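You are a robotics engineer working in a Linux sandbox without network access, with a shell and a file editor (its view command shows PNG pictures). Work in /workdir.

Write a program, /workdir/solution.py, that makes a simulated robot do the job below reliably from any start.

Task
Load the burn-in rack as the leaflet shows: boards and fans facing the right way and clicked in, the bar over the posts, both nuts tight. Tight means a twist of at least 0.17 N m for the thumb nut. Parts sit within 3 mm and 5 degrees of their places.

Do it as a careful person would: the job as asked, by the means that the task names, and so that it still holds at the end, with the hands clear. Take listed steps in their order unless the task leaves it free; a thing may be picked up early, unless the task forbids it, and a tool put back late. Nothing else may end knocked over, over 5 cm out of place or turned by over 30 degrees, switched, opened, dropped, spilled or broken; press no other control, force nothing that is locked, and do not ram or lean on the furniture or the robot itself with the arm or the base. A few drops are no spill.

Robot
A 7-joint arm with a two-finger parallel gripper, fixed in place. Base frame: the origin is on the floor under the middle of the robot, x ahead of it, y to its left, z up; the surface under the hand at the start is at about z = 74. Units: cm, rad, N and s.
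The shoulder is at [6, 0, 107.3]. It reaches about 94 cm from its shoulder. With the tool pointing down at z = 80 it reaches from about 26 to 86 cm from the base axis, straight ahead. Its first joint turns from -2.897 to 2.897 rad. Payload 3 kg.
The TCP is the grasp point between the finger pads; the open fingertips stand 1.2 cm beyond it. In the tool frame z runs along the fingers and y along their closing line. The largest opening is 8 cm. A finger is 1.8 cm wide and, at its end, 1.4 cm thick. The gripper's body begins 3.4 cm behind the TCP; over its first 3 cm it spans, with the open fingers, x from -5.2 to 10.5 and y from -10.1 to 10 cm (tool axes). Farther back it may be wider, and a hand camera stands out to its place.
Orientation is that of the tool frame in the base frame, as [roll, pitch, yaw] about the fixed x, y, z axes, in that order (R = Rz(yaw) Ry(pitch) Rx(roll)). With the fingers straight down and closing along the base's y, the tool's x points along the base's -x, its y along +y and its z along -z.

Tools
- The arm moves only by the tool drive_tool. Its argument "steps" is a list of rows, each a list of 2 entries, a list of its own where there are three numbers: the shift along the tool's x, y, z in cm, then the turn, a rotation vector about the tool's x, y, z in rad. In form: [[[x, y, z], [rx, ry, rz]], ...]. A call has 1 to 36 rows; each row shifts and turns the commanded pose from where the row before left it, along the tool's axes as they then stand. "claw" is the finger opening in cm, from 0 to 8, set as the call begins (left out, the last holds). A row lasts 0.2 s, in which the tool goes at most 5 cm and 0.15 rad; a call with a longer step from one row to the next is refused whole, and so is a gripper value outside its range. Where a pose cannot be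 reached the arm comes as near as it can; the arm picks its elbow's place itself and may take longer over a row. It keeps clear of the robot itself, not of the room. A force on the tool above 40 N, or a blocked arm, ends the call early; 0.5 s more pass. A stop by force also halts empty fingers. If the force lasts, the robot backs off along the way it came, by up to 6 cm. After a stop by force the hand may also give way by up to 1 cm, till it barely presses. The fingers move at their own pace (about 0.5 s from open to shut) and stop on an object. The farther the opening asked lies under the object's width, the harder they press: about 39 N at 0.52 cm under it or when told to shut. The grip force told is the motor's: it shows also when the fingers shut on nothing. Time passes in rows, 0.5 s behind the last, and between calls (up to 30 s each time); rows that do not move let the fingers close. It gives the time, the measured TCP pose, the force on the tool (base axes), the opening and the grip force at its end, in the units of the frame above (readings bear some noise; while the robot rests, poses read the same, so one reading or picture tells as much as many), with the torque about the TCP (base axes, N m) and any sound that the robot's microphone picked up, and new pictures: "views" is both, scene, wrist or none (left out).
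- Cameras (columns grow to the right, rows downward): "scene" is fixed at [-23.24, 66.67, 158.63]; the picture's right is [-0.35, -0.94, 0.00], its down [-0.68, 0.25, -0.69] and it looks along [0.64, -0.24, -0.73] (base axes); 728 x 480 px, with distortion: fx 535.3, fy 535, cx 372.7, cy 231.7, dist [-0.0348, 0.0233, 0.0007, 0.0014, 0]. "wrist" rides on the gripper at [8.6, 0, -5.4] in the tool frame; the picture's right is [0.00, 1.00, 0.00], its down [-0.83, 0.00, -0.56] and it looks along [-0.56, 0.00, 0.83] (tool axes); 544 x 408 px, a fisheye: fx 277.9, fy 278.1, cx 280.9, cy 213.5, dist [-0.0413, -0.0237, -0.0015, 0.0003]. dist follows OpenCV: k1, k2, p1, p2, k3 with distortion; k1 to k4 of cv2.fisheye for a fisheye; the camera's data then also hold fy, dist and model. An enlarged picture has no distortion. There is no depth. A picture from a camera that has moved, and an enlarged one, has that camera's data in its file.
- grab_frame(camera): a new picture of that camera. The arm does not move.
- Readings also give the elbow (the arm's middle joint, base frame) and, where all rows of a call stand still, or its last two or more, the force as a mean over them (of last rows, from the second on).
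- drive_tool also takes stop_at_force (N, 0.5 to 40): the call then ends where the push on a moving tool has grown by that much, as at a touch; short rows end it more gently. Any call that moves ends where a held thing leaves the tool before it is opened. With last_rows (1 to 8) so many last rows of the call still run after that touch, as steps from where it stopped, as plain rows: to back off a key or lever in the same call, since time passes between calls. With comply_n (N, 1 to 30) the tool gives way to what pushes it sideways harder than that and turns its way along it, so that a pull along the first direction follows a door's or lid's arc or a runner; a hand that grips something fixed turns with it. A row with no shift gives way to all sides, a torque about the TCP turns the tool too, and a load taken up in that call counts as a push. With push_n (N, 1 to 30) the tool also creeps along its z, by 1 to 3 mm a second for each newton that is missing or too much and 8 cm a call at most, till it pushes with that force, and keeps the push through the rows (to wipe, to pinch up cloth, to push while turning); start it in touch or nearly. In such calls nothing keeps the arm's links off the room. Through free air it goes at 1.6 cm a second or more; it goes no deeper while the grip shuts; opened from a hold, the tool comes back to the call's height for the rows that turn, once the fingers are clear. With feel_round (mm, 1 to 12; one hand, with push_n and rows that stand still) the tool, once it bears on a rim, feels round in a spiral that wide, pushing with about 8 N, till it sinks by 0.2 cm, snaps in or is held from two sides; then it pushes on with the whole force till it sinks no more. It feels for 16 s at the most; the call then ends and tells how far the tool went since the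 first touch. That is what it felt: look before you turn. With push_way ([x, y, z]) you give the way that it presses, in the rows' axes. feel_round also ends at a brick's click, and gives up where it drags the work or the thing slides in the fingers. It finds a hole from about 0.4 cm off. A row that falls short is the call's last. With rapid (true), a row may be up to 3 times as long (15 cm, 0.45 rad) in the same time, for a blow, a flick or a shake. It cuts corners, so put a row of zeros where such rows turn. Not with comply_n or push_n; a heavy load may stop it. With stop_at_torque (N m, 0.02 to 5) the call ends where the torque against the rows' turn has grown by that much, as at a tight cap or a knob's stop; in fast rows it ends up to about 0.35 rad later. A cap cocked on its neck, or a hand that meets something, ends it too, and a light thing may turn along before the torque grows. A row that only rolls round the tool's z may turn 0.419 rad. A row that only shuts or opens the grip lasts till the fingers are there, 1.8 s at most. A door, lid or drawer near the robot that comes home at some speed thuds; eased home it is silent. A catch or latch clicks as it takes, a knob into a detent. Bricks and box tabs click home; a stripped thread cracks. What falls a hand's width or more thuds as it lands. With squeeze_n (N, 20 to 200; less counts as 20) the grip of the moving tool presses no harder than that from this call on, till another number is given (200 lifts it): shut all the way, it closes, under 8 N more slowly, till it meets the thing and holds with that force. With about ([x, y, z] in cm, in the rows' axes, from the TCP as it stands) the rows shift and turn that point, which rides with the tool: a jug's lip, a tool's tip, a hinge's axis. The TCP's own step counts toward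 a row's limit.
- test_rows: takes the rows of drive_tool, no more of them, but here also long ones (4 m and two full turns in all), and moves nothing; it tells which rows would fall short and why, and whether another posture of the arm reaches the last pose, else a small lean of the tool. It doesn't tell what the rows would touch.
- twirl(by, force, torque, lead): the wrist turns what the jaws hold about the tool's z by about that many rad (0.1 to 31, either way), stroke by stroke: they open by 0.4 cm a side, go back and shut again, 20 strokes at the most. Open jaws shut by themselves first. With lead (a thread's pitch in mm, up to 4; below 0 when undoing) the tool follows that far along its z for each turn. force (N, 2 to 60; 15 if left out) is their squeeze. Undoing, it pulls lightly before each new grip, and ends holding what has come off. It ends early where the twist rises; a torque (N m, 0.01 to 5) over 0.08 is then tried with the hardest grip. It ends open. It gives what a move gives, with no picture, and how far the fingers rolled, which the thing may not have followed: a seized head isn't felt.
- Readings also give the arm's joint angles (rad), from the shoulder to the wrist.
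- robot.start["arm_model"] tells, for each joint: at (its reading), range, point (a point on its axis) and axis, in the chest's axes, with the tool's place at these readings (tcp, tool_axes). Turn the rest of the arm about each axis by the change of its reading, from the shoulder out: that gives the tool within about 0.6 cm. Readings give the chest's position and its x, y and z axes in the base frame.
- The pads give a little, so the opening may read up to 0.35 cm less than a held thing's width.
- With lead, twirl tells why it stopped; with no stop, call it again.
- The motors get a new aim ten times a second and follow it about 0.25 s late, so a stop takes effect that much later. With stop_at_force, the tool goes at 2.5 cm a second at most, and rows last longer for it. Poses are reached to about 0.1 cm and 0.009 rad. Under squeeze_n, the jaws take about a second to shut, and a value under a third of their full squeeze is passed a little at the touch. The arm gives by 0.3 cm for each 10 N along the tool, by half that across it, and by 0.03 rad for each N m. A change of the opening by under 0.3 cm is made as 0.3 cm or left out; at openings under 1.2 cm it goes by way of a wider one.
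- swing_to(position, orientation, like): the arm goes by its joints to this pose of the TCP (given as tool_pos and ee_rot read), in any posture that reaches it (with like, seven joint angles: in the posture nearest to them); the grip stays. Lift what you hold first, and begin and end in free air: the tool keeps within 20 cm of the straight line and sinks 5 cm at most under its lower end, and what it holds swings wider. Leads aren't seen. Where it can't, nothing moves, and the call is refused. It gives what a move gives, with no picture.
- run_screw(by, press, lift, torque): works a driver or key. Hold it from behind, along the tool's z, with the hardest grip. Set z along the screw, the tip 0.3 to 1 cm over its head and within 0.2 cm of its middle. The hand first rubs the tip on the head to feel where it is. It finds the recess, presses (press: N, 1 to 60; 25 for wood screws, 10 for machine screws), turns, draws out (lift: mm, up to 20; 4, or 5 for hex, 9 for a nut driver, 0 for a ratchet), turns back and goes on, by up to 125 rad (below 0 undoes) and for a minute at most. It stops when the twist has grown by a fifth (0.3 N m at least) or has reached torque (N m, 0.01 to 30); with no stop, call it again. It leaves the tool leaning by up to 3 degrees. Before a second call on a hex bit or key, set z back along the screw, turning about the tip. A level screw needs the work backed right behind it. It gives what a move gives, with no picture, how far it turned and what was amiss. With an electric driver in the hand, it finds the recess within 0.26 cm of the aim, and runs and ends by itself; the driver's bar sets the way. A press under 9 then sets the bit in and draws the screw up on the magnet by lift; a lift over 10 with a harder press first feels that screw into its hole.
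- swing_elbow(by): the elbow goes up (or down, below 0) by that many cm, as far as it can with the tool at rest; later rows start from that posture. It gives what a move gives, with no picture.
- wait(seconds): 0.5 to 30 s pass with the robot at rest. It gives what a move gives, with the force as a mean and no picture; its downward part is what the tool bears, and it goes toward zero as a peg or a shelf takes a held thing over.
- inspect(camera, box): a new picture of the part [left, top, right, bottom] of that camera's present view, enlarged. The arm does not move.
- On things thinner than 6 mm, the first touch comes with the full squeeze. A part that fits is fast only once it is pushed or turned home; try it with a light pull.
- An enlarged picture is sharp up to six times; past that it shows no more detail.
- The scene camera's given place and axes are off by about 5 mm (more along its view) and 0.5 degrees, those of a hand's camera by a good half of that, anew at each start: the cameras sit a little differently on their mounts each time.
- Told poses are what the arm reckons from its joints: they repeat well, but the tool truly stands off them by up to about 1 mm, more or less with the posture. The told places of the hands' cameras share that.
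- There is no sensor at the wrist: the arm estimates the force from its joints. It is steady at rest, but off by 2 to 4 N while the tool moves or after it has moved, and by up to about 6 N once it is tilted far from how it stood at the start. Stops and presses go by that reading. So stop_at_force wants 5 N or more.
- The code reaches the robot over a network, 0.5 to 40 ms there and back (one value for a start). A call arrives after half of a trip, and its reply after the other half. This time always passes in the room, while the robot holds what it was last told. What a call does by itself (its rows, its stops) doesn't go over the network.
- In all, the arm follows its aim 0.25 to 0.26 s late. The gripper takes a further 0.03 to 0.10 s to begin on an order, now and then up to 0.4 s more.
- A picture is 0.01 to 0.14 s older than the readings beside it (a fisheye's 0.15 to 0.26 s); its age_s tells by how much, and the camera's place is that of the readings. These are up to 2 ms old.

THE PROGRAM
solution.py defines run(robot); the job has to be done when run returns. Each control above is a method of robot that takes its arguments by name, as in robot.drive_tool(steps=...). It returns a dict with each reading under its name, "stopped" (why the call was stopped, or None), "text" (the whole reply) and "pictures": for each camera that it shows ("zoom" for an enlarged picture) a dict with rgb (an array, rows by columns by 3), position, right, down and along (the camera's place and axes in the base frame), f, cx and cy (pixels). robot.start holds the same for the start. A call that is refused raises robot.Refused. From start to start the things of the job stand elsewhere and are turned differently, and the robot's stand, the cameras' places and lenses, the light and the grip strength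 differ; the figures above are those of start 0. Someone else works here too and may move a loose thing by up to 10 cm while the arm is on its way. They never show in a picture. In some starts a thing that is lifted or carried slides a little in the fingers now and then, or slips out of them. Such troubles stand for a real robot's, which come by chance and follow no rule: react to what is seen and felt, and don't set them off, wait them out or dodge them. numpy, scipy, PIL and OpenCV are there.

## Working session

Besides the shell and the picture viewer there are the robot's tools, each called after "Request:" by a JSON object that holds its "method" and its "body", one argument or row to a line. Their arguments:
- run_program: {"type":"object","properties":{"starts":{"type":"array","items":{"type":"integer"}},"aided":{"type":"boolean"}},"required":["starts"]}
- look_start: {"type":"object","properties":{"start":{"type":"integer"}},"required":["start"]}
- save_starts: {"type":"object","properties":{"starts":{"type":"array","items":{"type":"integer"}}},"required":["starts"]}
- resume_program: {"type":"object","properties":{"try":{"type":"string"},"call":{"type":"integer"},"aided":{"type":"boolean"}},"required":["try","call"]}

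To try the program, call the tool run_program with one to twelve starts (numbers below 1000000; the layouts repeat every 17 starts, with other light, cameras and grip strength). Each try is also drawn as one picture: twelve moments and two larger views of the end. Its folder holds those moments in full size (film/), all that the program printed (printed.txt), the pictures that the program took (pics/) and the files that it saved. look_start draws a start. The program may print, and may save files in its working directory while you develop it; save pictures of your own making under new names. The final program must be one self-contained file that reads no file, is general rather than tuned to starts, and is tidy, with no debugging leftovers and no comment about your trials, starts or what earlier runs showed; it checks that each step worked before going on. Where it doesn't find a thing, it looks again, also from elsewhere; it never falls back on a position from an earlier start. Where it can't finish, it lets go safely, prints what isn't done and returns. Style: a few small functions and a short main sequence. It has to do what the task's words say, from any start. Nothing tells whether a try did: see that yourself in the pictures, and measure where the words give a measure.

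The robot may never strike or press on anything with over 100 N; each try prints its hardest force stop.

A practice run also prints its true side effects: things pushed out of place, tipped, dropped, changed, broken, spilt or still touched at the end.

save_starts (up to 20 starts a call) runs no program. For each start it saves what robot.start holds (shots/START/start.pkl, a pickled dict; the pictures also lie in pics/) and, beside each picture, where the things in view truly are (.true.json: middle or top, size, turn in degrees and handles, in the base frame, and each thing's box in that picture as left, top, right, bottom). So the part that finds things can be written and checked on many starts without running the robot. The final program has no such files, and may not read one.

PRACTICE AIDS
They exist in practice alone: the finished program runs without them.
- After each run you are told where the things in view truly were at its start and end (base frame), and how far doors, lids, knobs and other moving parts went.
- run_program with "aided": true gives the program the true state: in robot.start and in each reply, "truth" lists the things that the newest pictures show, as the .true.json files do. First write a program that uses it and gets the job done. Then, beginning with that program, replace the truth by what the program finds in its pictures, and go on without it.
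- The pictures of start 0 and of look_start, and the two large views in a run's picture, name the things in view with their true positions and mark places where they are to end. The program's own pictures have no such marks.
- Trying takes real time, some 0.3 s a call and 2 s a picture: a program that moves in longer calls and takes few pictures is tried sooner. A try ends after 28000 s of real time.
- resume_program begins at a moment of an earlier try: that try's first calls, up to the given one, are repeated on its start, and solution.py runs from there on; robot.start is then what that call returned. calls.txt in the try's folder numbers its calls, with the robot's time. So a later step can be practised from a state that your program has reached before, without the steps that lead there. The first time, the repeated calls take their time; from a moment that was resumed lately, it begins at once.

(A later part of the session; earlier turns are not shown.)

```bash
cd /workdir && cat src/e_world.py src/f_cell.py
```

```text
# ------------------------------------------------------------------ what is on the bench

UP = np.eye(4)
SPINS = [rot("z", yaw) for yaw in range(0, 360, 30)]
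ON_FACE, ON_SIDE = [rot("x", 90), rot("x", -90)], [rot("y", 90), rot("y", -90)]
RESTS = {"guide": [UP] + ON_FACE, "board": [UP, rot("y", -90), rot("y", 80.5)], "fan": [UP] + ON_FACE + ON_SIDE,
         "bar": [UP, rot("x", 92.5), rot("x", -92.5)], "sleeve": [UP, ON_FACE[0]], "nut": [UP, rot("x", 46), ON_FACE[0], rot("x", 180)]}
# What gives a thing away: patches of a material, with their size and height.
MARKS = {"rack": [(BLUE, 6, 1.4)], "holder": [(SLATE, 5, 0.8)], "full magazine": [(GREEN, 4, 6)],
         "magazine": [(SLATE, 4, 0.8)],
         "guide": [(RED, 3, 2.5)], "board": [(GREEN, 2, 1), (GREEN, 2, 6)], "fan": [(YELLOW, 0.8, 7.2), (BLACK, 2, 2)],
         "sleeve": [(WHITE, 0.8, 6), (WHITE, 0.8, 1)], "bar": [(BLACK, 1.2, 5), (BLACK, 1.2, 1)],
         "nut": [(BRASS, 1, 1.6)]}
FLOORS = {"rack": PLATE, "holder": 0.8, "magazine": 0.8}
ROUND = ("sleeve", "nut")
SURE = 0.42


def stood(thing, known):
    """The thing, raised or lowered onto the bench or the plate under it."""
    floor = 0.0
    for other in known if thing.kind in RESTS else []:
        local = apply(inv(other.T), thing.middle)
        if other.kind in FLOORS and ((local > other.shape.low) & (local < other.shape.high))[:2].all():
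            floor = FLOORS[other.kind]
    return thing.at(shift(z=BENCH_Z + floor - thing.low[2]) @ thing.T)


def levelled(thing):
    """The pose of a thing; for a round one that leans, the like pose in which its y is level."""
    leans = thing.kind in ROUND and abs(thing.T[2, 2]) < 0.995
    return thing.T @ rot("z", heading(thing.T[2, :2])) if leans else thing.T


def attitudes(kind, rest):
    """A thing of this kind in this rest, turned every way, with its middle at the origin."""
    shape = SHAPES[kind]
    step = 360 if kind in ROUND and abs(rest[2, 2]) > 0.99 else 10 if shape.radius > 8 else 20
    return [rot("z", yaw) @ rest @ pose(-shape.middle) for yaw in range(0, 360, step)]


def patches(kind, views, point, radius, known):
    """Places within the radius of the point where the views agree on unexplained marks of this kind; the best first."""
    evidences, found = [Evidence(view.small, known) for view in views], []
    steps = np.arange(-radius, radius, 0.4)
    offsets = np.dstack(np.meshgrid(steps, steps, [0.0]))
    for material, size, height in MARKS[kind] if views else []:
        places = offsets + (*point[:2], BENCH_Z + height)
        gain, seen = sum(evidence.at(places, material) for evidence in evidences).transpose(2, 0, 1)
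        gain = gain / (seen + 1.5)
        score = cv2.GaussianBlur(gain, (0, 0), 1.7 * size) - 2 * cv2.GaussianBlur(gain, (0, 0), 6 * size)
        score[norm(offsets) > radius] = 0
        for rank in range(5):
            best = np.unravel_index(score.argmax(), score.shape)
            if score[best] > 0.01:
                found.append((rank, places[best]))
            score[norm(places - places[best]) < max(2.5 * size, 0.7 * SHAPES[kind].radius)] = 0
    return [place for _, place in sorted(found, key=lambda patch: patch[0])]


def best_views(views, point, count):
    """The views that show the point largest and clear of their borders."""
    def merit(view):
        pixel = view.project(point)
        return min(0.25, min(*(pixel / view.size), *(1 - pixel / view.size))) * view.f / norm(point - view.T[:3, 3])

    return sorted((view for view in views if merit(view) > 0), key=merit, reverse=True)[:count]


def resting(kind, views, place, known):
    """Guesses at a thing near the place: for each of its rests, the pose that explains the colours best."""
    shape, looks = SHAPES[kind], {}
    for view in views[:2]:
        evidence = Evidence(view.crop(place, 1.9 * shape.radius, 80), known)
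        for rest in RESTS.get(kind, [UP]):
            places = [evidence.best_place(stood(Thing(kind, shape, pose(place) @ attitude), known))
                      for attitude in attitudes(kind, rest)]
            best = max(places, key=lambda option: option[0])[1]
            best = stood(evidence.best_place(stood(best, known))[1], known)
            looks[best] = likeness(best, views, known)
    rests = {tuple(thing.T[2, :3].round(1)): thing for thing in sorted(looks, key=looks.get)
             if looks[thing] > max(-0.15, max(looks.values()) - 0.25)}
    return [thing for first in rests.values() for thing in look_alikes(first)]


def scatter(shape, evidences, place):
    """Poses of the shape near the place, turned any way, that draw most support from the views; the best first."""
    (points, normals, materials), radius, rng = shape.skin, 3 + shape.radius / 2, np.random.default_rng(0)

    def merit(turns, middles):
        axes = turns.as_matrix().swapaxes(1, 2)
        surface = (points - shape.middle) @ axes + middles[:, None]
        sunk = (BENCH_Z - surface[..., 2].min(1)).clip(0)
        return np.mean([evidence.support(surface, normals @ axes, materials) for evidence in evidences], 0) - 0.1 * sunk

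    spots = rng.uniform((-radius, -radius, 0), (radius, radius, 13), (200, 400, 3)) + (*place[:2], BENCH_Z)
    gain, seen = sum(evidence.at(spots, np.bincount(materials).argmax()) for evidence in evidences).reshape(-1, 2).T
    odds, turns = np.float64(gain / (seen + 1)) ** 4 + 1e-12, Rotation.random(12000, rng)
    middles = rng.choice(spots.reshape(-1, 3), len(turns), p=odds / odds.sum())
    middles += turns.apply(shape.middle - rng.choice(points, len(turns)))
    merits = merit(turns, middles)
    for count, width in zip((400, 400, 250, 250, 150, 150, 100, 100), (1, 0.7, 0.5, 0.35, 0.25, 0.15, 0.1, 0.06)):
        best = np.repeat(np.argsort(-merits)[:count], 20)
        steps = rng.normal(size=(len(best), 6)) * width * (np.arange(len(best)) % 20 > 0)[:, None]
        turns = Rotation.from_rotvec(0.45 * steps[:, 3:]) * turns[best]
        middles = middles[best] + 0.25 * shape.radius * steps[:, :3]
        merits = merit(turns, middles)
        best = merits.reshape(-1, 20).argmax(1) + np.arange(0, len(best), 20)
        turns, middles, merits = turns[best], middles[best], merits[best]
    return [pose(middles[i], turns[i].as_rotvec()) @ pose(-shape.middle) for i in np.argsort(-merits)]


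def tumbled(kind, views, place, known):
    """Guesses at a thing near the place that may lie or lean any way."""
    shape, found = SHAPES[kind], []
    for T in scatter(shape, [Evidence(view.crop(place, 3 + 1.5 * shape.radius, 200), known) for view in views], place):
        if all(shape.distance(apply(inv(other.T) @ T, shape.skin[0])).max() > 0.15 * shape.radius for other in found):
            found.append(Thing(kind, shape, T))
    for thing in found[:10]:
        fit(thing, views, known, [0.5, 0.5, 0.5, 6, 6, 6])
    return found[:10]


def upheld(thing, known):
    """Whether the thing can stay as it is: its middle is amid the places where it bears, and it is sunk into nothing."""
    points = apply(thing.T, thing.shape.points)
    gaps = [(other.kind, other.shape.distance(apply(inv(other.T), points))) for other in known if thing.gap(other) < 0.5]
    gaps.append(("bench", points[:, 2] - BENCH_Z))
    bearing = points[np.min([gap for kind, gap in gaps if kind != "leaflet"], 0) < 0.5] - thing.middle
    spread = (bearing @ np.array([T[:3, 0] for T in SPINS]).T).max(0, initial=-99)
    return min(gap.min() for _, gap in gaps) > -0.5 and spread.min() > -0.15 * thing.shape.radius


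def settled(thing, known):
    """The thing, tipped into the nearest of its rests."""
    ups = [thing.T[:3, :3] @ rest[2, :3] for rest in RESTS[thing.kind]]
    up, about = max(ups, key=lambda direction: direction[2]), pose(thing.middle)
    return stood(thing.at(about @ pose(turn=np.cross(up, (0, 0, 1))) @ inv(about) @ thing.T), known)


def rate(thing, views, known, level=False):
    """Fits the thing to the views; near 1 where both its edges and its colours show, near 0 where it isn't."""
    size = thing.shape.radius
    lean = 0.1 if level else 1 + 8 / size
    share = fit(thing, views, known, [0.2 + 0.06 * size] * 2 + [0.2, lean, lean, 4 + 8 / size])
    doubt = 0.3 * (thing.kind in RESTS and not upheld(thing, known))
    return 0.65 * share + 0.35 * likeness(thing, views, known) - doubt


def search(kind, views, places, known, enough=0.62, hunches=()):
    """The thing of this kind that shows best, of the hunches or near one of the places; or None."""
    ratings = {None: SURE, **{thing: rate(thing, best_views(views, thing.middle, 3), known) for thing in hunches}}
    for guess, handicap, count in ((resting, 0, 10), (tumbled, 0.08, 2 * (kind in RESTS))):
        for place in places[:count]:
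            sight = best_views(views, place, 3)
            if sight and max(ratings.values()) < enough - handicap:
                ratings.update({thing: rate(thing, sight, known) - handicap for thing in guess(kind, sight, place, known)})
    trace("search", kind, [f"{ratings[t]:.2f}@{t.middle[0]:.0f},{t.middle[1]:.0f}/{tilt(t.T):.0f}" for t in sorted(ratings, key=ratings.get, reverse=True)[:6] if t])  #D
    return max(ratings, key=ratings.get)


def look_alikes(thing):
    """The thing, and the poses that its outline hardly tells from it."""
    axes = {"rack": "z", "guide": "z", "fan": "z", "full magazine": "z"}.get(thing.kind, "")
    about = pose(thing.shape.middle)
    return [thing] + [thing.at(thing.T @ about @ rot(axis, 180) @ inv(about)) for axis in axes]


def search_leaflet(views, rack):
    """The leaflet behind the rack, by its pattern of dark pictures on white, with its rating."""
    shape, eye = SHAPES["leaflet"], np.array([0, -90.0, 50])
    rays = np.mgrid[-22:22:1.8, 0:1, -8:27:1.4].reshape(3, -1).T - eye
    depth, face = shape.cast(eye, rays)
    hit = np.isfinite(depth)
    points, pattern = eye + rays[hit] * depth[hit, None], 1.0 * (shape.materials[face[hit]] == WHITE)
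    pattern = (pattern - pattern.mean()) / pattern.std()
    places = np.mgrid[-24:24:1.5, 18:42:1.5, 0:1].reshape(3, -1).T
    turns = [rot("z", yaw) for yaw in range(-44, 45, 4)]
    match = np.zeros((len(turns), len(places)))
    for view in views:
        shade = cv2.GaussianBlur(tone(view.rgb)[..., 2], (0, 0), 0.8 * view.f / norm(rack.middle - view.T[:3, 3]))
        for row, turn in zip(match, turns):
            pixels = np.float32(view.project(apply(rack.T, apply(turn, points) + places[:, None])))
            seen = cv2.remap(shade, pixels[..., 0], pixels[..., 1], cv2.INTER_LINEAR, borderValue=5.0)
            row += seen @ pattern / (seen.std(1) + 0.05)
    i, j = np.unravel_index(match.argmax(), match.shape)
    leaflet = Thing("leaflet", shape, rack.T @ pose(places[j]) @ turns[i])
    return fit(leaflet, views, [rack], [1, 1, 0.3, 0.5, 0.5, 3]), leaflet


def in_sight(eye, thing, others):
    """The share of the thing that the others do not hide from the eye."""
    rays = apply(thing.T, thing.shape.points[::len(thing.shape.points) // 40]) - eye
    depths = [other.shape.cast(apply(inv(other.T), eye), rays @ other.T[:3, :3])[0] for other in others]
    return (np.min(depths + [np.full(len(rays), 1)], 0) > 0.98).mean()


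# ------------------------------------------------------------------ moving and looking among the things

STOCK = {"magazine": 1, "holder": 1, "guide": 2, "board": 6, "fan": 2, "bar": 1, "nut": 2, "sleeve": 2}
STATIONS = [[(-26, 0), (2, -5), (30, 0)], [(38, -8), (30, 16), (0, 12), (-30, 12), (-14, -12), (14, -12)]]


def raised(T, height):
    return shift(z=height) @ T


class Cell:
    """The arm, the things known to be on the bench, and the part in the hand (in the tool frame)."""

    def __init__(self, robot):
        self.arm, self.things, self.load, self.grasp = Arm(robot), [], None, None
        self.rack, self.leaflet, self.fixed, self.sightings, self.footprint = None, None, [], [], []
        self.seats, self.hunches, self.ghosts, self.tries, self.headroom = {}, [], [], Counter(), 27.0

    def besides(self, *things):
        return [thing for thing in self.things if thing not in things]

    def clearance(self, T, opening, obstacles, wrist=None, load=None):
        bodies = [Thing("hand", hand_shape(round(opening, 1)), T)]
        bodies += [Thing("wrist", WRIST, pose(wrist))] if wrist is not None else []
        bodies += [load.at(T @ load.T)] if load else []
        above = min(body.low[2] for body in bodies) - BENCH_Z - self.headroom
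        return min([above] + [body.gap(thing) for body in bodies for thing in obstacles])

    def passable(self, poses, margin):
        within, wrists = self.arm.reaches(poses, 0.03)
        return within[within.argmax():].all() and all(
            self.clearance(T, self.arm.opening, self.things, wrist, self.load) > margin for T, wrist in zip(poses, wrists))

    def route(self, goal):
        """The lowest clear way to the goal: up, round the robot, and down."""
        arm, start = self.arm, self.arm.T
        watchdog()  #D
        tight = min([0.6] + [self.clearance(T, arm.opening, self.things, load=self.load) for T in (start, goal)]) - 0.15
        for rise in (0, 2, 4, 6, 8, 10, 13, 16, 20, 25, 30):
            level = min(start[2, 3], goal[2, 3]) + rise
            A, B = (raised(T, max(0, level - T[2, 3])) for T in (start, goal))
            up, down = line(start, A, 1.6), line(B, goal, 1.6)
            if self.passable([A] + arm.arc(A, B, 2.2), 1.2) and self.passable(up + down, tight):
                return up + [A] + arm.arc(A, B, 4) + [B] + down
        return None

    def travel(self, goal):
        way = self.route(goal)
        if way is None:
            raise Trouble("there is no clear way for the hand")
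        self.arm.go(way)

    def carry(self, place):
        """Brings the part in the hand to this pose; a small one, which could be lost in the rack, round its front."""
        goal = place @ inv(self.load.T)
        start, end = apply(inv(self.rack.T), [self.arm.T[:3, 3], goal[:3, 3]])
        if self.load.kind in ROUND and (abs(np.linspace(start, end)[:, :2]) < (10.5, 7)).all(1)[5:].any():
            for x in np.clip((start[0], end[0]), -15, 15):
                way = self.route(pose(apply(self.rack.T, (x, -11, 12)), rotvec(goal)))
                if way:
                    self.arm.go(way)
        self.travel(goal)

    def mind_posture(self):
        """If the upper arm has wound itself round, unwinds it high above the bench."""
        if abs(self.arm.joints[2]) > 1.2:
            self.travel(self.arm.from_polar((self.arm.polar(self.rack.T)[0], 42, 6, 0, 0, 40)))
            self.arm.unwind()
            trace("unwound", self.arm.joints)  #D

    def vantages(self, point, distance):
        """Reachable poses from which the camera sees the point at this distance."""
        poses = []
        for yaw, pitch in product(range(0, 360, 30), (0, 15, 30)):
            T = rot("z", yaw) @ DOWN @ rot("y", pitch)
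            camera = T @ self.arm.mount @ rot("x", 6)
            poses.append(pose(point - camera[:3, 3] - distance * camera[:3, 2]) @ T)
        return [T for T, within in zip(poses, self.arm.reaches(poses)[0]) if within]

    def tour(self, thing, distance, count):
        """Brings the camera to count places, well apart, with a good sight of the thing; stops at each."""
        arm, point, used = self.arm, thing.middle, []
        options = []
        for T in self.vantages(point, distance) + self.vantages(point, distance + 9):
            eye = (T @ arm.mount)[:3, 3]
            if self.clearance(T, arm.opening, self.things, load=self.load) > 1.3:
                side = (eye - point) / norm(eye - point)
                merit = 2 * in_sight(eye, thing, self.besides(thing)) - norm(eye - point) / 15 + 3 * min(norm(side[:2]), 0.3)
                options.append((T, side, merit))
        for _ in range(min(len(options), count + 8)):
            if len(used) == count:
                break
            spin = arm.polar(arm.T)[5]
            options.sort(key=lambda o: o[2] - abs(arm.polar(o[0])[5] - spin) / 500
                         + 2 * min([0.55] + [norm(o[1] - side) for side in used]))
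            T, side, _ = options.pop()
            way = self.route(T)
            if way:
                arm.go(way)
                used.append(side)
                yield

    def watch(self, thing, distance, radius, count=2):
        self.mind_posture()
        return [self.arm.look(thing.middle, radius) for _ in self.tour(thing, distance, count)]

    def calibrate(self, views):
        """Finds where the rack stands and how the camera sits on the hand from all views of the rack so far."""
        arm, rack = self.arm, self.rack
        marks = np.vstack([box(-14.6, 14.6, -4.6, 8.4, PLATE, PLATE)[:4], [(*post, POST_TOP) for post in POSTS]])
        for view in views:
            seen = rack.at(rack.T)
            share = fit(seen, [view], self.besides(rack), [1.2, 1.2, 0.3, 0.5, 0.5, 1.5])
            trace("calibrate", share, inv(rack.T) @ seen.T)  #D
            if share > 0.5:
                self.sightings.append((view.T @ inv(arm.mount_error), apply(inv(view.T) @ seen.T, marks)))
        if len(self.sightings) < 2:
            raise Trouble("the hand's camera does not see the rack")
        level = shift(*rack.T[:2, 3], BENCH_Z) @ rot("z", heading(rack.T[:3, 0]))

        def errors(x):
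            found = [x / (0.35, 0.35, 0.35, 0.006, 0.006, 0.006, 5, 5, 0.03, 0.0005, 0.0005, 1)]
            for camera, seen in self.sightings:
                local = apply(inv(camera @ pose(x[:3], x[3:6])) @ level @ pose(x[6:9], x[9:]), marks)
                found.append((local * seen[:, 2:] / local[:, 2:] - seen)[:, :2].ravel() / 0.06)
            return np.concatenate(found)

        x = least_squares(errors, np.zeros(12), loss="soft_l1", f_scale=2).x
        arm.mount_error, rack.T = pose(x[:3], x[3:6]), level @ pose(x[6:9], x[9:])
        trace("calibrated", arm.mount_error, rack.T, 0.06 * errors(x)[12:].std())  #D

    def find_rack(self):
        """Finds the rack, roughly, by the fixed camera or else by the hand's."""
        arm = self.arm
        for bearing in (None, -30, 70, 20):
            if bearing is not None:
                self.travel(arm.from_polar((bearing, 45, 8, 0, 0, 0)))
            view = arm.look_from_outside() if bearing is None else arm.look(apply(arm.T, (-15, 0, 40)), 80)
            rack = search("rack", [view], patches("rack", [view], (35, 15), 55, []), [])
            if rack:
                return rack
        raise Trouble("the rack was not found")

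    def find_fixtures(self):
        """Finds the rack and the leaflet, keeping high above them."""
        arm, self.rack = self.arm, self.find_rack()
        self.things, wide, near = [self.rack], [], []
        for _ in self.tour(self.rack, 42, 4):
            wide.append(arm.look(self.rack.middle, 80))
            near.append(arm.look(self.rack.middle, 19))
        self.calibrate(near)
        share, self.leaflet = search_leaflet(wide, self.rack)
        trace("leaflet", share, inv(self.rack.T) @ self.leaflet.T)  #D
        if share < 0.35:
            raise Trouble("the leaflet was not found")
        self.things.append(self.leaflet)
        self.fixed = list(self.things)

    def missing(self):
        return [kind for kind, count in STOCK.items() for _ in range(count - sum(t.kind == kind for t in self.things))]

    def find(self, kind, views):
        """Searches the views for a thing in reach, but not under the leaflet or where it was twice seen in error."""
        leaflet = inv(self.leaflet.T)
        places = [place for place in patches(kind, views, self.rack.middle, 52, self.things)
                  if norm((place - self.arm.shoulder)[:2]) < 92 and not (abs(apply(leaflet, place)[:2] - (0, 12)) < 20).all()
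                  and sum(norm((place - ghost.middle)[:2]) < ghost.shape.radius for ghost in self.ghosts) < 2]
        hunches = [thing.at(thing.T) for thing in self.hunches if thing.kind == kind]
        thing = search(kind, views, [hunch.middle for hunch in hunches[:1]] + places, self.things, hunches=hunches)
        if kind == "holder" and thing and thing.T[:3, 1] @ self.rack.T[:3, 1] < 0:
            thing.T = thing.T @ rot("z", 180)
        return thing

    def take_stock(self, views, doubted):
        """Forgets the doubted things that the views show to be gone, and searches them for all that is missing."""
        for thing in doubted:
            seen, sight = thing.at(thing.T), best_views(views, thing.middle, 3)
            if thing in self.things and len(sight) > 1:
                rating = rate(seen, sight, self.besides(thing))
                if rating < 0.33:
                    trace("gone", thing, rating)  #D
                    self.things.remove(thing)
                elif rating > 0.55 and norm(seen.middle - thing.middle) > 0.3:
                    trace("shifted", thing, seen, rating)  #D
                    thing.T = seen.T
        if self.missing().count("board") == 6:
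            full = self.find("full magazine", views)
            if full:
                self.things.append(Thing("magazine", SHAPES["magazine"], full.T))
                self.things += [Thing("board", SHAPES["board"], full.T @ slot) for slot in MAGAZINE_SLOTS]
        for kind in self.missing():
            self.things += filter(None, [self.find(kind, views)])

    def survey(self, near=None):
        """Finds the loose things from above, first near a place; while some are missing, looks from elsewhere."""
        self.headroom, views, doubted = 13.0, [], self.besides(*self.fixed)
        rounds = [[(apply(self.rack.T, (x, y, 1)), 40, 27, 2) for x, y in stations] for stations in STATIONS]
        for stations in ([[((*near[:2], BENCH_Z + 2), 30, 17, 3)]] if near is not None else []) + rounds:
            for point, distance, radius, count in stations:
                views += self.watch(Thing("place", WRIST, pose(point)), distance, radius, count)
            self.take_stock(views, doubted)
            if not self.missing() or not views:
                break
        self.headroom = 0.0
        if not views:
            raise Trouble("the hand cannot get a sight of the bench")
        self.footprint += [thing.corners[:, :2] for thing in self.things]
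        trace("surveyed", [t for t in self.things[2:] if t not in doubted and t not in self.fixed], "missing", self.missing())  #D
```

```bash
cd /workdir && cat src/g_grasp.py
```

```text
# ------------------------------------------------------------------ choosing grasps

# T is the hand's pose in the part's frame. A skew is a turn of the open hand about the vertical,
# which a lying part follows as the fingers close.
Grasp = namedtuple("Grasp", "name T back width cost pitch skew", defaults=[0])
Hold = namedtuple("Hold", "cost grasp")
# In a part's frame: the grasp point, the closing line, the way the fingers point and the width;
# then a price for last resorts, and the way out where that is not straight back.
Grip = namedtuple("Grip", "point closing way width price out", defaults=[0, None])
X, Y, Z = np.eye(3)
BOTH = (-1, 1)
GRIPS = {
    "guide": [Grip((x, 0, 3.2), Y, -Z, 1.18) for x in (0, -3, 3, -6, 6, -8.6, 8.6)]
    + [Grip((8.3 * a, 1.12 * b, 2.1), Z, -a * X - b * Y, 4.2) for a in BOTH for b in BOTH]
    + [Grip((x, 0.95 * b, 2.1), Z, -b * Y, 4.2) for x in (0, -4.5, 4.5) for b in BOTH],
    "board": [Grip((x, -0.95, 8.1), Y, -Z, 3.9) for x in (0, -0.5, 0.6)]
    + [Grip((1.65, -0.95, 8.1), Y, -X - Z, 3.6), Grip((-0.5, -0.95, 8.1), Y, X - Z, 3.9),
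       Grip((0.6, -2.1, 8), X, Y, 1.36, 25), Grip((0.6, 0.2, 8), X, -Y, 1.36, 25),
       Grip((1.55, -0.95, 8.05), Z, -X, 1.7, 25), Grip((-0.65, 0, 5.1), Y, X, 5.8, 25), Grip((0.6, 0, 4), Y, -X, 5.8, 25)],
    "fan": [Grip((0, 0, 6.1), X, -Z, 5.98)] + [Grip((2 * a, 0, 5.7), Y, -a * X - Z, 2.48) for a in BOTH]
    + [Grip((0, 0.6 * a, 3.75 + 1.8 * b), X, -a * Y - b * Z, 5.98) for a in BOTH for b in BOTH]
    + [Grip((0, 0.8 * a, 3.37), Z, -a * Y, 6.75, 25) for a in BOTH],
    "sleeve": [Grip((0, 0, 6.3), Y, -Z, 1.4), Grip((1, 0, 6), Y, -X - Z, 1.4), Grip((0.85, 0, 4.7), Y, -X, 1.4),
               Grip((0.85, 0, 3.45), Z, -X, 6.9, 25)],
    "bar": [Grip((0, 0, 4.8), Y, -Z, 1.2), Grip((0, 0.4, 2.5), X, -Z, 6.8, 25, (0, 3.4, 1.6)),
            Grip((0, 0.95, 2.45), X, -Y - Z, 6.8, 25), Grip((0, 0.85, 2.8), Z, -Y, 5.6, 25)],
    "nut": [Grip((0, 0, 1.8), Y, -Z, 2.42), Grip((0.5, 0, 1.75), Y, -X - Z, 2.42), Grip((0.5, 0, -0.22), Y, Z - X, 2.42),
            Grip((0, 0, 0), Y, Z, 2.42), Grip((0.8, 0, 0.75), Z, -X, 1.5, 25)],
}
SYMMETRIES = {"bar": SPINS[::6], "nut": SPINS, "sleeve": SPINS + [shift(z=6.9) @ rot("y", 180) @ T for T in SPINS]}
# How a part that lies can be left on the bench; where the hand cannot turn it far enough, it tips the rest of the way.
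STOPS = {**RESTS, "guide": RESTS["guide"] + ON_SIDE, "board": RESTS["board"][1:],
         "bar": RESTS["bar"] + [rot("x", 16), rot("x", -16)], "nut": [UP, rot("x", 46), rot("x", 103)]}
PAD = np.mgrid[-0.5:0.6:0.25, 0:1, -0.4:0.9:0.2].reshape(3, -1).T


def fits(part, T, back, width):
    """Whether the open hand gets to this pose without touching the part, and both pads then bear on it."""
    pads = [apply(T, PAD + (0, side * (width / 2 - 0.2), 0)) for side in BOTH]
    return (all(part.shape.distance(pad).min() < 0 for pad in pads) and
            all(Thing("hand", hand_shape(gape(width)), T @ pose(k * back)).gap(part) > 0.15 for k in (0, 0.2, 0.4, 0.6)))


@lru_cache(None)
def grasps(kind):
    """All grasps of a part; those that a symmetric part does not tell apart share a name."""
    found = []
    for (i, grip), side in product(enumerate(GRIPS[kind]), BOTH):
        G, way, cost = pose(grip.point), grip.way / norm(grip.way), 2 * norm(grip.point[:2]) + grip.price
        G[:3, :3] = np.c_[np.cross(side * grip.closing, way), side * grip.closing, way]
        for pitch in (0, -7, 7, -15, 15, -25, 25, -35, 35, -45, 45):
            T = G @ rot("y", pitch)
            back = T[:3, :3].T @ (grip.out or -5 * T[:3, 2])
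            if fits(Thing(kind, SHAPES[kind], UP), T, back, grip.width):
                found += [Grasp((i, side, pitch), S @ T, pose(back), grip.width, cost, abs(pitch) if way[2] == -1 else 90)
                          for S in SYMMETRIES.get(kind, [UP])]
    return found


def gape(width, skew=0):
    return round(min(8.0, (width + 2.4 * np.sin(np.radians(abs(skew)))) / np.cos(np.radians(skew)) + 0.9), 1)


def skewed(part, grasp, share=1.0):
    """The part as it lies once it has followed (this share of) the grasp's skew."""
    about = pose((part.T @ grasp.T)[:3, 3])
    return part.at(about @ rot("z", share * grasp.skew) @ inv(about) @ part.T)


def can_follow(part, grasp, others):
    """Whether the skewed hand gets round the part, and the part has room to turn."""
    hand = Thing("hand", hand_shape(gape(grasp.width, grasp.skew)), skewed(part, grasp).T @ grasp.T)
    return hand.gap(part) > 0.15 and all(skewed(part, grasp, share).gap(other) > min(0, part.gap(other)) - 0.15
                                         for other in others for share in (0.5, 1))


def holds(cell, part, others, rise=3.0, most_pitch=90, skews=(0,)):
    """The best grasp of each name by which the hand can take or leave the part where it is."""
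    options = [grasp._replace(skew=skew) for skew in skews for grasp in grasps(part.kind) if grasp.pitch <= most_pitch
               and part.T[2, :3] @ grasp.T[:3, 2] < -0.55 and abs(part.T[2, :3] @ grasp.T[:3, 1]) < 0.45]
    ends = [skewed(part, grasp).T @ grasp.T for grasp in options]
    ways = [way for T, grasp in zip(ends, options) for way in (T, T @ grasp.back, raised(T, rise))]
    within, wrists = cell.arm.reaches(ways) if ways else np.zeros((2, 0))
    found = {}
    for i in np.flatnonzero(within.reshape(-1, 3).all(1)):
        grasp, T = options[i], ends[i]
        cost = grasp.cost + tilt(T @ DOWN) + 150 * T[2, 1] ** 2 + abs(cell.arm.polar(T)[5] - 45) / 60
        cost += 250 * bool(grasp.skew) + abs(grasp.skew) + 15 * (cell.tries[grasp.name] // 2)
        if grasp.name in found and found[grasp.name].cost < cost:
            continue
        room = min(cell.clearance(ways[k], gape(grasp.width, grasp.skew), others, wrists[k]) for k in (3 * i, 3 * i + 1))
        if room > 0.12 and (not grasp.skew or can_follow(part, grasp, others)):
            hidden = 1 - in_sight((ways[3 * i + 2] @ cell.arm.mount)[:3, 3], part, others)
            room = min(room, cell.clearance(T, grasp.width, others))
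            hold = Hold(cost + 25 * max(0, 1 - room) + 12 * hidden, grasp)
            found[grasp.name] = min(hold, found.get(grasp.name, hold), key=lambda option: option.cost)
    return found


def free_spots(cell, part):
    """A few places amid the known things with most room for the part, in easy reach."""
    others, hull = cell.besides(part), ConvexHull(np.vstack(cell.footprint)).equations
    spots = np.mgrid[-20:100:2, -80:100:2, 0:1].reshape(3, -1).T + (0, 0, BENCH_Z + 0.5)
    spots = spots[(spots[:, :2] @ hull[:, :2].T + hull[:, 2]).max(1) < -1]
    room = np.min([other.shape.distance(apply(inv(other.T), spots + (0, 0, z))) for other in others for z in (0, 2)], 0)
    merit = np.minimum(room, 9) - np.maximum(abs(norm((spots - cell.arm.shoulder)[:, :2]) - 55) - 8, 0) / 2
    merit -= norm(spots - part.middle) / 20
    for _ in range(3):
        spot = spots[merit.argmax()]
        merit[norm(spots - spot) < 8] = -99
        yield spot


def stopovers(cell, part):
    """Poses in which the part can be left and taken anew: on the bench, or for a board in a free slot."""
    others = cell.besides(part)
    rests = [rest for rest in STOPS[part.kind] if rest is UP or tilt(part.T) > 40]
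    places = [stood(part.at(pose(spot) @ rot("z", yaw) @ rest @ pose(-part.shape.middle)), [])
              for spot in free_spots(cell, part) for rest in rests
              for yaw in range(0, 1 if part.kind in ROUND and rest is UP else 360, 45)]
    slots = [part.at(cell.rack.T @ shift(x, 0, SLOT_FLOOR + 0.3) @ spin)
             for x in SLOTS for spin in SPINS[::6] if part.kind == "board"]
    return ([there for there in places if all(there.gap(other) > 1.5 for other in others)]
            + [there for there in slots if all(there.gap(other) > 0.2 or other.kind in ("rack", "guide") for other in others)])


def plan(cell, part, seat, rise, most_pitch):
    """The next move toward the seat: a grasp, the part's pose after it (None: any), and whether that is the seat."""
    others = cell.besides(part)
    here = holds(cell, part, others, skews=(0, -20, 20, -40, 40) if 60 < tilt(part.T) < 120 else (0,))
    if not here:
        raise Trouble(f"the hand finds no way to take a {part.kind}")
    last = holds(cell, part.at(seat), others, rise, most_pitch)
    moves = {name: (2 * hold.cost, hold.grasp, seat) for name, hold in last.items()}

    def cost(name):
        return moves[name][0] if name in moves else 1e6

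    if all(hold.grasp.skew or name not in moves for name, hold in here.items()):
        stops = [(there.T, holds(cell, there, others, 6)) for there in stopovers(cell, part)]
        for T, stop in stops * 4:
            onward = 100 + min([hold.cost + cost(name) for name, hold in stop.items()], default=1e6)
            moves.update({name: (hold.cost + onward, hold.grasp, T) for name, hold in stop.items()
                          if hold.cost + onward < cost(name)})
    mine = min(here.values(), key=lambda hold: hold.cost + cost(hold.grasp.name)).grasp
    if mine.name not in moves:
        return mine, None, False
    _, grasp, T = moves[mine.name]
    return mine, T @ grasp.T @ inv(mine.T), T is seat
```

```bash
cd /workdir && cat src/h_job.py; cat dev/inject.py dev/_cfg.py
```

```text
# ------------------------------------------------------------------ handling the parts

def size_up(cell, part):
    """Looks at a part from close by and corrects its pose; says whether it is still there."""
    size, others = part.shape.radius, cell.besides(part)
    views = cell.watch(part, 13 + size, size + 2)
    ratings = {thing: rate(thing, views, others) for thing in look_alikes(part.at(part.T))}
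    if max(ratings.values()) < 0.68:
        views += cell.watch(part, 16 + size, size + 4)
        places = [part.middle] + patches(part.kind, views, part.middle, 3, others)[:1]
        things = list(ratings) + list(filter(None, [search(part.kind, views, places, others, 0.68)]))
        for thing in [thing.at(thing.T) for thing in things]:
            fit(thing, views, others, [0.5, 0.5, 0.5, 10, 10, 6])
            things.append(thing)
        ratings = {thing: rate(thing, views, others) for thing in things}
    best = max(ratings, key=ratings.get)
    rest = settled(best, others)
    if part.kind != "board" and norm(rotvec(inv(rest.T) @ best.T)) < 0.15:
        ratings[rest] = rate(rest, views, others, level=True) + 0.05
    best = max(ratings, key=ratings.get)
    trace("size_up", best, list(ratings.values()), best.middle - part.middle)  #D
    part.T = levelled(best)
    return ratings[best] > SURE


def fetch(cell, kind):
    """Sizes up a loose part of this kind: one in the rack, else the last one handled, unless it has failed twice."""
    near = None
    for _ in range(4):
        loose = [thing for thing in cell.besides(*cell.fixed) if thing.kind == kind]
        loose.sort(key=lambda thing: (thing.gap(cell.rack) < 0.3, -(cell.tries[thing] // 2)))
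        if loose and cell.tries[loose[-1]] < 4 and size_up(cell, loose[-1]):
            return loose[-1]
        if loose:
            cell.things.remove(loose[-1])
            cell.ghosts.append(loose[-1])
            near = loose[-1].middle
        cell.survey(near)
    cell.ghosts = []
    raise Trouble(f"a {kind} was not found")


def take(cell, part, grasp):
    """Closes the fingers on the part, after a last look at it."""
    arm, opening = cell.arm, gape(grasp.width, grasp.skew)
    arm.grip(opening)
    cell.travel(skewed(part, grasp).T @ grasp.T @ grasp.back)
    seen = part.at(part.T)
    share = fit(seen, [arm.look(part.middle, part.shape.radius + 1)], cell.besides(part), [0.2, 0.2, 0.03, 0.5, 0.5, 1])
    trace("hover", share, inv(part.T) @ seen.T)  #D
    if share > 0.45:
        part.T = seen.T
    elif in_sight((arm.T @ arm.mount)[:3, 3], part, cell.besides(part)) > 0.3:
        raise Trouble(f"the {part.kind} is no longer where it was")
    goal, cell.grasp = skewed(part, grasp).T @ grasp.T, grasp
    arm.settle(goal @ grasp.back)
    arm.settle(goal if arm.follow(line(arm.T, goal, 0.3), stop_at_force=8) else raised(arm.T, 0.1), 0.04)
    if norm((goal - arm.T)[:3, 3]) < 0.5:
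        arm.grip(0)
    if abs(arm.opening - grasp.width + 0.05) > 0.4:
        trace("opening", arm.opening, inv(goal) @ arm.T)  #D
        arm.grip(opening)
        arm.follow(line(arm.T, goal @ grasp.back, 0.5))
        raise Trouble(f"the fingers did not get round the {part.kind}")
    cell.things.remove(part)
    cell.load = part.at(pose((inv(arm.T) @ goal)[:3, 3] * (1, 0, 1)) @ inv(grasp.T))


def lift(cell):
    if not cell.arm.follow(line(cell.arm.T, raised(cell.arm.T, 2), 0.3), stop_at_force=20):
        raise Trouble(f"the {let_go(cell).kind} is held fast")
    study_load(cell)


def holding(cell):
    return cell.load is not None and cell.arm.opening > cell.grasp.width - 0.7


def study_load(cell):
    """Corrects the pose of the part in the fingers by a picture, which it returns."""
    arm, load = cell.arm, cell.load
    if not holding(cell):
        raise Trouble("a part has slipped out of the fingers")
    view = arm.look(apply(arm.T, load.middle), load.shape.radius + 2)
    if in_sight(view.T[:3, 3], load.at(arm.T @ load.T), [t for t in cell.things if t is not cell.rack]) < 0.4:
        return view
    shares = {}
    for slack, enough in ((1, 0.75), (4, 0.55), (10, 0)):
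        held = load.at(arm.T @ load.T)
        spread = [0.15 * slack ** 0.8, 0.05 * slack ** 0.6, 0.15 * slack ** 0.8, 0.4 * slack ** 0.6, 1.5 * slack, slack ** 0.6]
        shares[held] = fit(held, [view], cell.things, spread, arm.T, arm.T[:3, 3]) - 0.015 * slack
        if max(shares.values()) > enough:
            break
    held = max(shares, key=shares.get)
    trace("load", list(shares.values()), inv(arm.T) @ held.T @ cell.grasp.T)  #D
    if shares[held] < 0.35:
        raise Trouble(f"the {load.kind} does not lie in the fingers as it should")
    load.T = inv(arm.T) @ held.T
    return view


def let_go(cell):
    """Opens the fingers and draws them off the part, which it returns."""
    arm, part = cell.arm, cell.load.at(cell.arm.T @ cell.load.T)
    arm.grip(gape(cell.grasp.width))
    cell.load = None
    cell.things.append(part)
    arm.follow(line(arm.T, arm.T @ cell.grasp.back, 0.6))
    return part


def lower(cell, depth, force=7, stride=0.15):
    """Lowers the hand slowly till it bears on something; says whether it does."""
    arm = cell.arm
    return not arm.follow(line(arm.T, raised(arm.T, -depth), stride), stop_at_force=force)


def set_down(cell, place):
    """Brings the part in the hand to rest on the bench, in this pose."""
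    cell.carry(raised(place, 2.5))
    study_load(cell)
    cell.arm.settle(raised(place, 0.5) @ inv(cell.load.T), 0.06)
    lower(cell, 1.2, 6, 0.1)


def aim(cell, seat, height):
    """Brings the part to this height over its seat (given in the rack's frame), by a picture of both."""
    arm = cell.arm
    view = study_load(cell)
    held, rack = cell.load.at(arm.T @ cell.load.T), cell.rack.at(cell.rack.T)
    point = apply(rack.T, seat[:3, 3])
    views = [view] if held.shape.radius > 8 else [view, arm.look(point, 14)]
    share = fit(rack, views, cell.besides(cell.rack) + [held], [0.1, 0.1, 0.05, 0.1, 0.1, 0.2], pivot=point)
    goal = (rack.T if share > 0.4 else cell.rack.T) @ seat
    trace("aim", share, inv(cell.rack.T @ seat) @ goal, "off", inv(goal) @ held.T)  #D
    if cell.clearance(goal @ inv(cell.load.T), arm.opening, cell.things) < 0:
        raise Trouble(f"the {held.kind} has slid too far in the fingers")
    arm.settle(raised(goal, height) @ inv(cell.load.T))
    return goal


def insert(cell, seat, entry):
    """Lowers the part in the hand from the height at which it enters its seat till it is down."""
    arm = cell.arm
    cell.carry(raised(cell.rack.T @ seat, entry + 2))
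    for _ in range(3):
        aim(cell, seat, entry + 0.5)
        goal = aim(cell, seat, entry + 0.3)
        lower(cell, entry + 0.8, stride=0.15 if entry > 0.6 else 0.08)
        trace("lowered", inv(goal) @ arm.T @ cell.load.T, arm.force)  #D
        for force, options in ((10, {}), (15, {}), (12, {"feel_round": 3})):
            if holding(cell) and (arm.T @ cell.load.T - goal)[2, 3] > 0.3:
                arm.push(force, **options)
                trace("eased", force, inv(goal) @ arm.T @ cell.load.T, arm.force)  #D
        if (arm.T @ cell.load.T - goal)[2, 3] < 0.3:
            study_load(cell)
        if (arm.T @ cell.load.T - goal)[2, 3] < 0.4:
            return
        arm.follow(line(arm.T, raised(arm.T, (raised(goal, entry + 0.5) - arm.T @ cell.load.T)[2, 3]), 0.3))
    raise Trouble(f"the {cell.load.kind} does not enter its seat")


def press(cell):
    cell.arm.push(8)


def click_in(cell):
    """Presses harder and harder till a click has been heard."""
    for force in (15, 20, 25, 30, 30):
        if not cell.arm.clicks:
            cell.arm.push(force)
            trace("pressed", force, cell.arm.T, cell.arm.force)  #D
    if not cell.arm.clicks:
        raise Trouble(f"the {cell.load.kind} does not click in")


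def roll(arm, angle):
    """Rolls the tool about its z in short calls; returns the twist that each ends with."""
    twists = []
    for _ in range(8):
        arm.follow(line(arm.T, arm.T @ rot("z", angle / 8), 0.7), 0)
        twists.append(arm.twist)
    return twists


def tighten(cell):
    """Runs the nut down its post, and wrings it with the hardest grip till that shows it to be tight."""
    arm, rolled = cell.arm, 0.0
    start = apply(arm.T, cell.load.T[:3, 3] * (1, 0, 1))

    def centre():
        height = max(cell.rack.T[2, 3] + NUT_SEAT, start[2] - 0.1 - 0.1 * rolled / (2 * np.pi))
        arm.settle(shift(*start[:2], height + GRIPS["nut"][0].point[2]) @ rot("z", heading(arm.T[:3, 0]) + 180) @ DOWN, 0.05)

    for _ in range(10):
        reply = arm.note(arm.robot.twirl(by=9, lead=1, torque=0.3))
        rolled += reply["fingers rolled"]
        centre()
        if reply["stopped"] or rolled > 50:
            idle = np.median(roll(arm, -55 - np.degrees(arm.joints[6])))
            centre()
            arm.grip(0)
            twist = np.percentile(roll(arm, 100), 75) - idle if holding(cell) else 0
            trace("twist", twist, rolled, arm.opening)  #D
            if twist > 0.19:
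                return
            rolled += np.radians(100)
    raise Trouble("the nut does not come tight")


def in_place(cell, part, seat, views):
    """Whether the views show the part within 3 mm and 5 degrees of its seat, facing the right way."""
    rack = cell.rack.at(cell.rack.T)
    fit(rack, views, cell.besides(cell.rack), [0.1, 0.1, 0.05, 0.1, 0.1, 0.2], pivot=part.middle)
    due = part.at(rack.T @ seat)
    shares = {thing: fit(thing, views, cell.besides(part), [0.15, 0.15, 0.2, 1, 1, 1])
              for thing in look_alikes(due.at(due.T))}
    seen = max(shares, key=shares.get)
    trace("sits", part.kind, list(shares.values()), seen.middle - due.middle, np.degrees(rotvec(inv(due.T) @ seen.T)))  #D
    return shares[seen] > 0.5 and norm(seen.middle - due.middle) < 0.3 and norm(rotvec(inv(due.T) @ seen.T)) < np.radians(5)


def sits(cell, part, seat):
    size = part.shape.radius
    return (in_place(cell, part, seat, [cell.arm.look(part.middle, size + 5)])
            or in_place(cell, part, seat, cell.watch(part, 15 + size, size + 5, 3)))


# ------------------------------------------------------------------ the job

# A part enters its seat at the height "entry"; "run" is how far it is then screwed down.
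Step = namedtuple("Step", "kind seat entry fasten run", defaults=[0])
NUT_SEAT = 9.06
JOB = ([Step("guide", shift(0, y, PLATE) @ rot("z", 180 * (y > 0)), 0.7, press) for y in (3.25, -3.25)]
       + [Step("board", shift(x, 0, SLOT_FLOOR), 3.4, click_in) for x in SLOTS]
       + [Step("fan", shift(x, y, PLATE), 0.7, click_in) for x, y in FAN_POCKETS]
       + [Step("sleeve", shift(x, y, PLATE), POST_TOP - PLATE, press) for x, y in POSTS]
       + [Step("bar", shift(0, POSTS[0][1], 8.26), 2.0, press)]
       + [Step("nut", shift(x, y, NUT_SEAT), 0.5, tighten, 0.72) for x, y in POSTS])


def has_entered(step, part, place):
    """Whether the part already stands straight in its seat, though it may not be home."""
    off = inv(place) @ part.T
    return norm(off[:2, 3]) < 0.25 and off[2, 3] < step.run + 0.45 and norm(rotvec(off)[:2 + (step.kind not in ROUND)]) < 0.07


def move_on(cell, step):
    """Takes a part to the step's seat, or to a place from which it can get there; says whether it is seated."""
    part = fetch(cell, step.kind)
    cell.tries[part] += 1
    grasp, place, final = plan(cell, part, cell.rack.T @ step.seat, step.run + step.entry + 2, 0 if step.run else 25)
    trace("plan", step.kind, grasp.name, grasp.skew, final, place, "lean", tilt(part.T @ grasp.T @ DOWN), place is not None and tilt(place @ grasp.T @ DOWN))  #D
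    cell.tries[grasp.name] += 1
    take(cell, part, grasp)
    if final and has_entered(step, part, place):
        lower(cell, 0.4)
    else:
        lift(cell)
        cell.arm.clicks = 0
        if place is None:
            raise Trouble(f"the {step.kind} cannot be turned upright")
        if final or (step.kind == "board" and tilt(place) < 5):
            insert(cell, raised(inv(cell.rack.T) @ place, step.run), step.entry)
        else:
            set_down(cell, place)
    if final:
        step.fasten(cell)
    part = let_go(cell)
    part.T = place
    if final and sits(cell, part, inv(cell.rack.T) @ place):
        cell.fixed.append(part)
        cell.seats[part] = inv(cell.rack.T) @ place
    return part in cell.fixed


def put_away(cell):
    """Lowers the part in the hand onto a free spot of the bench, as it hangs, and lets go."""
    arm, load = cell.arm, cell.load
    for rise in (1, 2, 3, 3):
        if cell.clearance(arm.T, arm.opening, cell.things, load=load) < 0.5:
            arm.follow(line(arm.T, raised(arm.T, rise), 0.3), stop_at_force=25)
    held = load.at(arm.T @ load.T)
    for spot, yaw in product(free_spots(cell, held), (0, 45, -45, 90, -90, 180)):
        there = stood(held.at(pose(spot) @ rot("z", yaw) @ pose(-held.middle) @ held.T), [])
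        way = holding(cell) and cell.route(raised(there.T, 3) @ inv(load.T))
        if way and arm.follow(way):
            break
    if holding(cell):
        lower(cell, 20, 6)
        let_go(cell)


def free_hand(cell):
    """Puts away what the hand holds and draws it out from among the things; returns a part that it lost, as it left."""
    arm = cell.arm
    if holding(cell):
        put_away(cell)
    lost, cell.load = cell.load and cell.load.at(arm.T @ cell.load.T), None
    for _ in range(4):
        if cell.clearance(arm.T, arm.opening, cell.things) < 1 or (lost and arm.T[2, 3] < BENCH_Z + 14):
            arm.follow(line(arm.T, arm.T @ shift(z=-3), 0.6), stop_at_force=20)
    return lost


def recover(cell, step):
    """Frees the hand, and looks for what fell out of it: where it fell, in its seat, and elsewhere."""
    lost = free_hand(cell)
    if lost:
        heights = np.arange(step.run + 0.15, step.run + step.entry, 0.7)
        cell.hunches = [stood(lost, cell.things)] + [lost.at(raised(cell.rack.T @ step.seat, h)) for h in heights]
        cell.arm.grip(8)
        cell.survey(lost.middle)


def install(cell, step):
    troubles, cell.tries, cell.hunches, cell.ghosts = [], Counter(), [], []
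    for _ in range(16):
        try:
            recover(cell, step)
            if move_on(cell, step):
                return
        except (Trouble, cell.arm.robot.Refused) as trouble:
            trace("TROUBLE", trouble)  #D
            troubles.append(str(trouble))
    raise Trouble("; ".join(dict.fromkeys(troubles)) or f"the {step.kind} does not come to sit in its place")


def inspect_work(cell):
    """Draws the hand back from the rack, and names the parts that are out of place."""
    cell.arm.grip(8)
    views = cell.watch(cell.rack, 32, 17, 3)
    return [part.kind for part, seat in cell.seats.items()
            if not in_place(cell, part, seat, views) and not sits(cell, part, seat)]


def run(robot):
    robot = _Spy(robot)  #D
    cell, to_do = Cell(robot), list(JOB)
    _STATE["cell"] = cell  #D
    try:
        cell.find_fixtures()
        cell.survey()
        cell.calibrate(cell.watch(cell.rack, 26, 17, 3))
        while to_do:
            checkpoint(cell, to_do[0])  #D
            install(cell, to_do[0])
            to_do.pop(0)
        amiss = inspect_work(cell)
        print(f"Not done, out of place: {', '.join(amiss)}." if amiss else "The rack is loaded.")
    except (Trouble, robot.Refused) as trouble:
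        print(f"Not done: {', '.join(step.kind for step in to_do) or 'the last check'} ({trouble}).")
        with suppress(Trouble, robot.Refused):
            free_hand(cell)
    except Exception:  #D
        import traceback; trace(traceback.format_exc()); print("CRASH")  #D
_follow = Arm.follow; _INJ = dict(left=None, load=None, step=None, n=0)
def _follow_inj(arm, poses, rest=2, **options):
    cell = _STATE.get("cell"); I = _INJ
    if cell and cell.load is not None and I["load"] is not cell.load:
        I["load"] = cell.load; I.setdefault("rng", np.random.default_rng(int(abs(cell.rack.T[:2, 3]).sum() * 1e4) + SEED))
        I["left"] = I["rng"].uniform(2, 50) if I["rng"].random() < ODDS.get(cell.load.kind, 0) and I["n"] < 1 else None
    if cell and cell.load is not None and I["left"] is not None and not options and arm.opening > 0.5:
        p = arm.T
        for i, T in enumerate(poses):
            I["left"] -= norm((T - p)[:3, 3]); p = T
            if I["left"] < 0:
                I["left"] = None; I["n"] += 1
                if i: _follow(arm, poses[:i], 0)
                _follow(arm, [q for q in poses[i:i + 2] if norm((q - arm.T)[:3, 3]) < 4.9][:1], 1, claw=float(min(8, cell.grasp.width + 0.8)))
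                _follow(arm, [], 4, claw=0.0)
                trace("INJECT", cell.load.kind, "at", apply(inv(cell.rack.T), apply(arm.T, cell.load.middle)))
                raise Trouble("injected")
    return _follow(arm, poses, rest, **options)
Arm.follow = _follow_inj
_install = install
def install(cell, step):
    _INJ["n"] = 0; i = [s is step for s in JOB].index(True)
    if i in SKIP: return
    try: _install(cell, step)
    except Trouble as t:
        trace("FAILED", i, step.kind, t); print("failed", i, step.kind); cell.arm.look_from_outside()
        with suppress(Trouble): free_hand(cell)
        if step.kind in ("guide",): raise
        if step.kind in ("sleeve", "bar"): SKIP.extend(range(12, 15))
SEED=1; SKIP=[]; ODDS=dict(guide=.45,board=.3,fan=.5,sleeve=.55,bar=.7,nut=.55)
```

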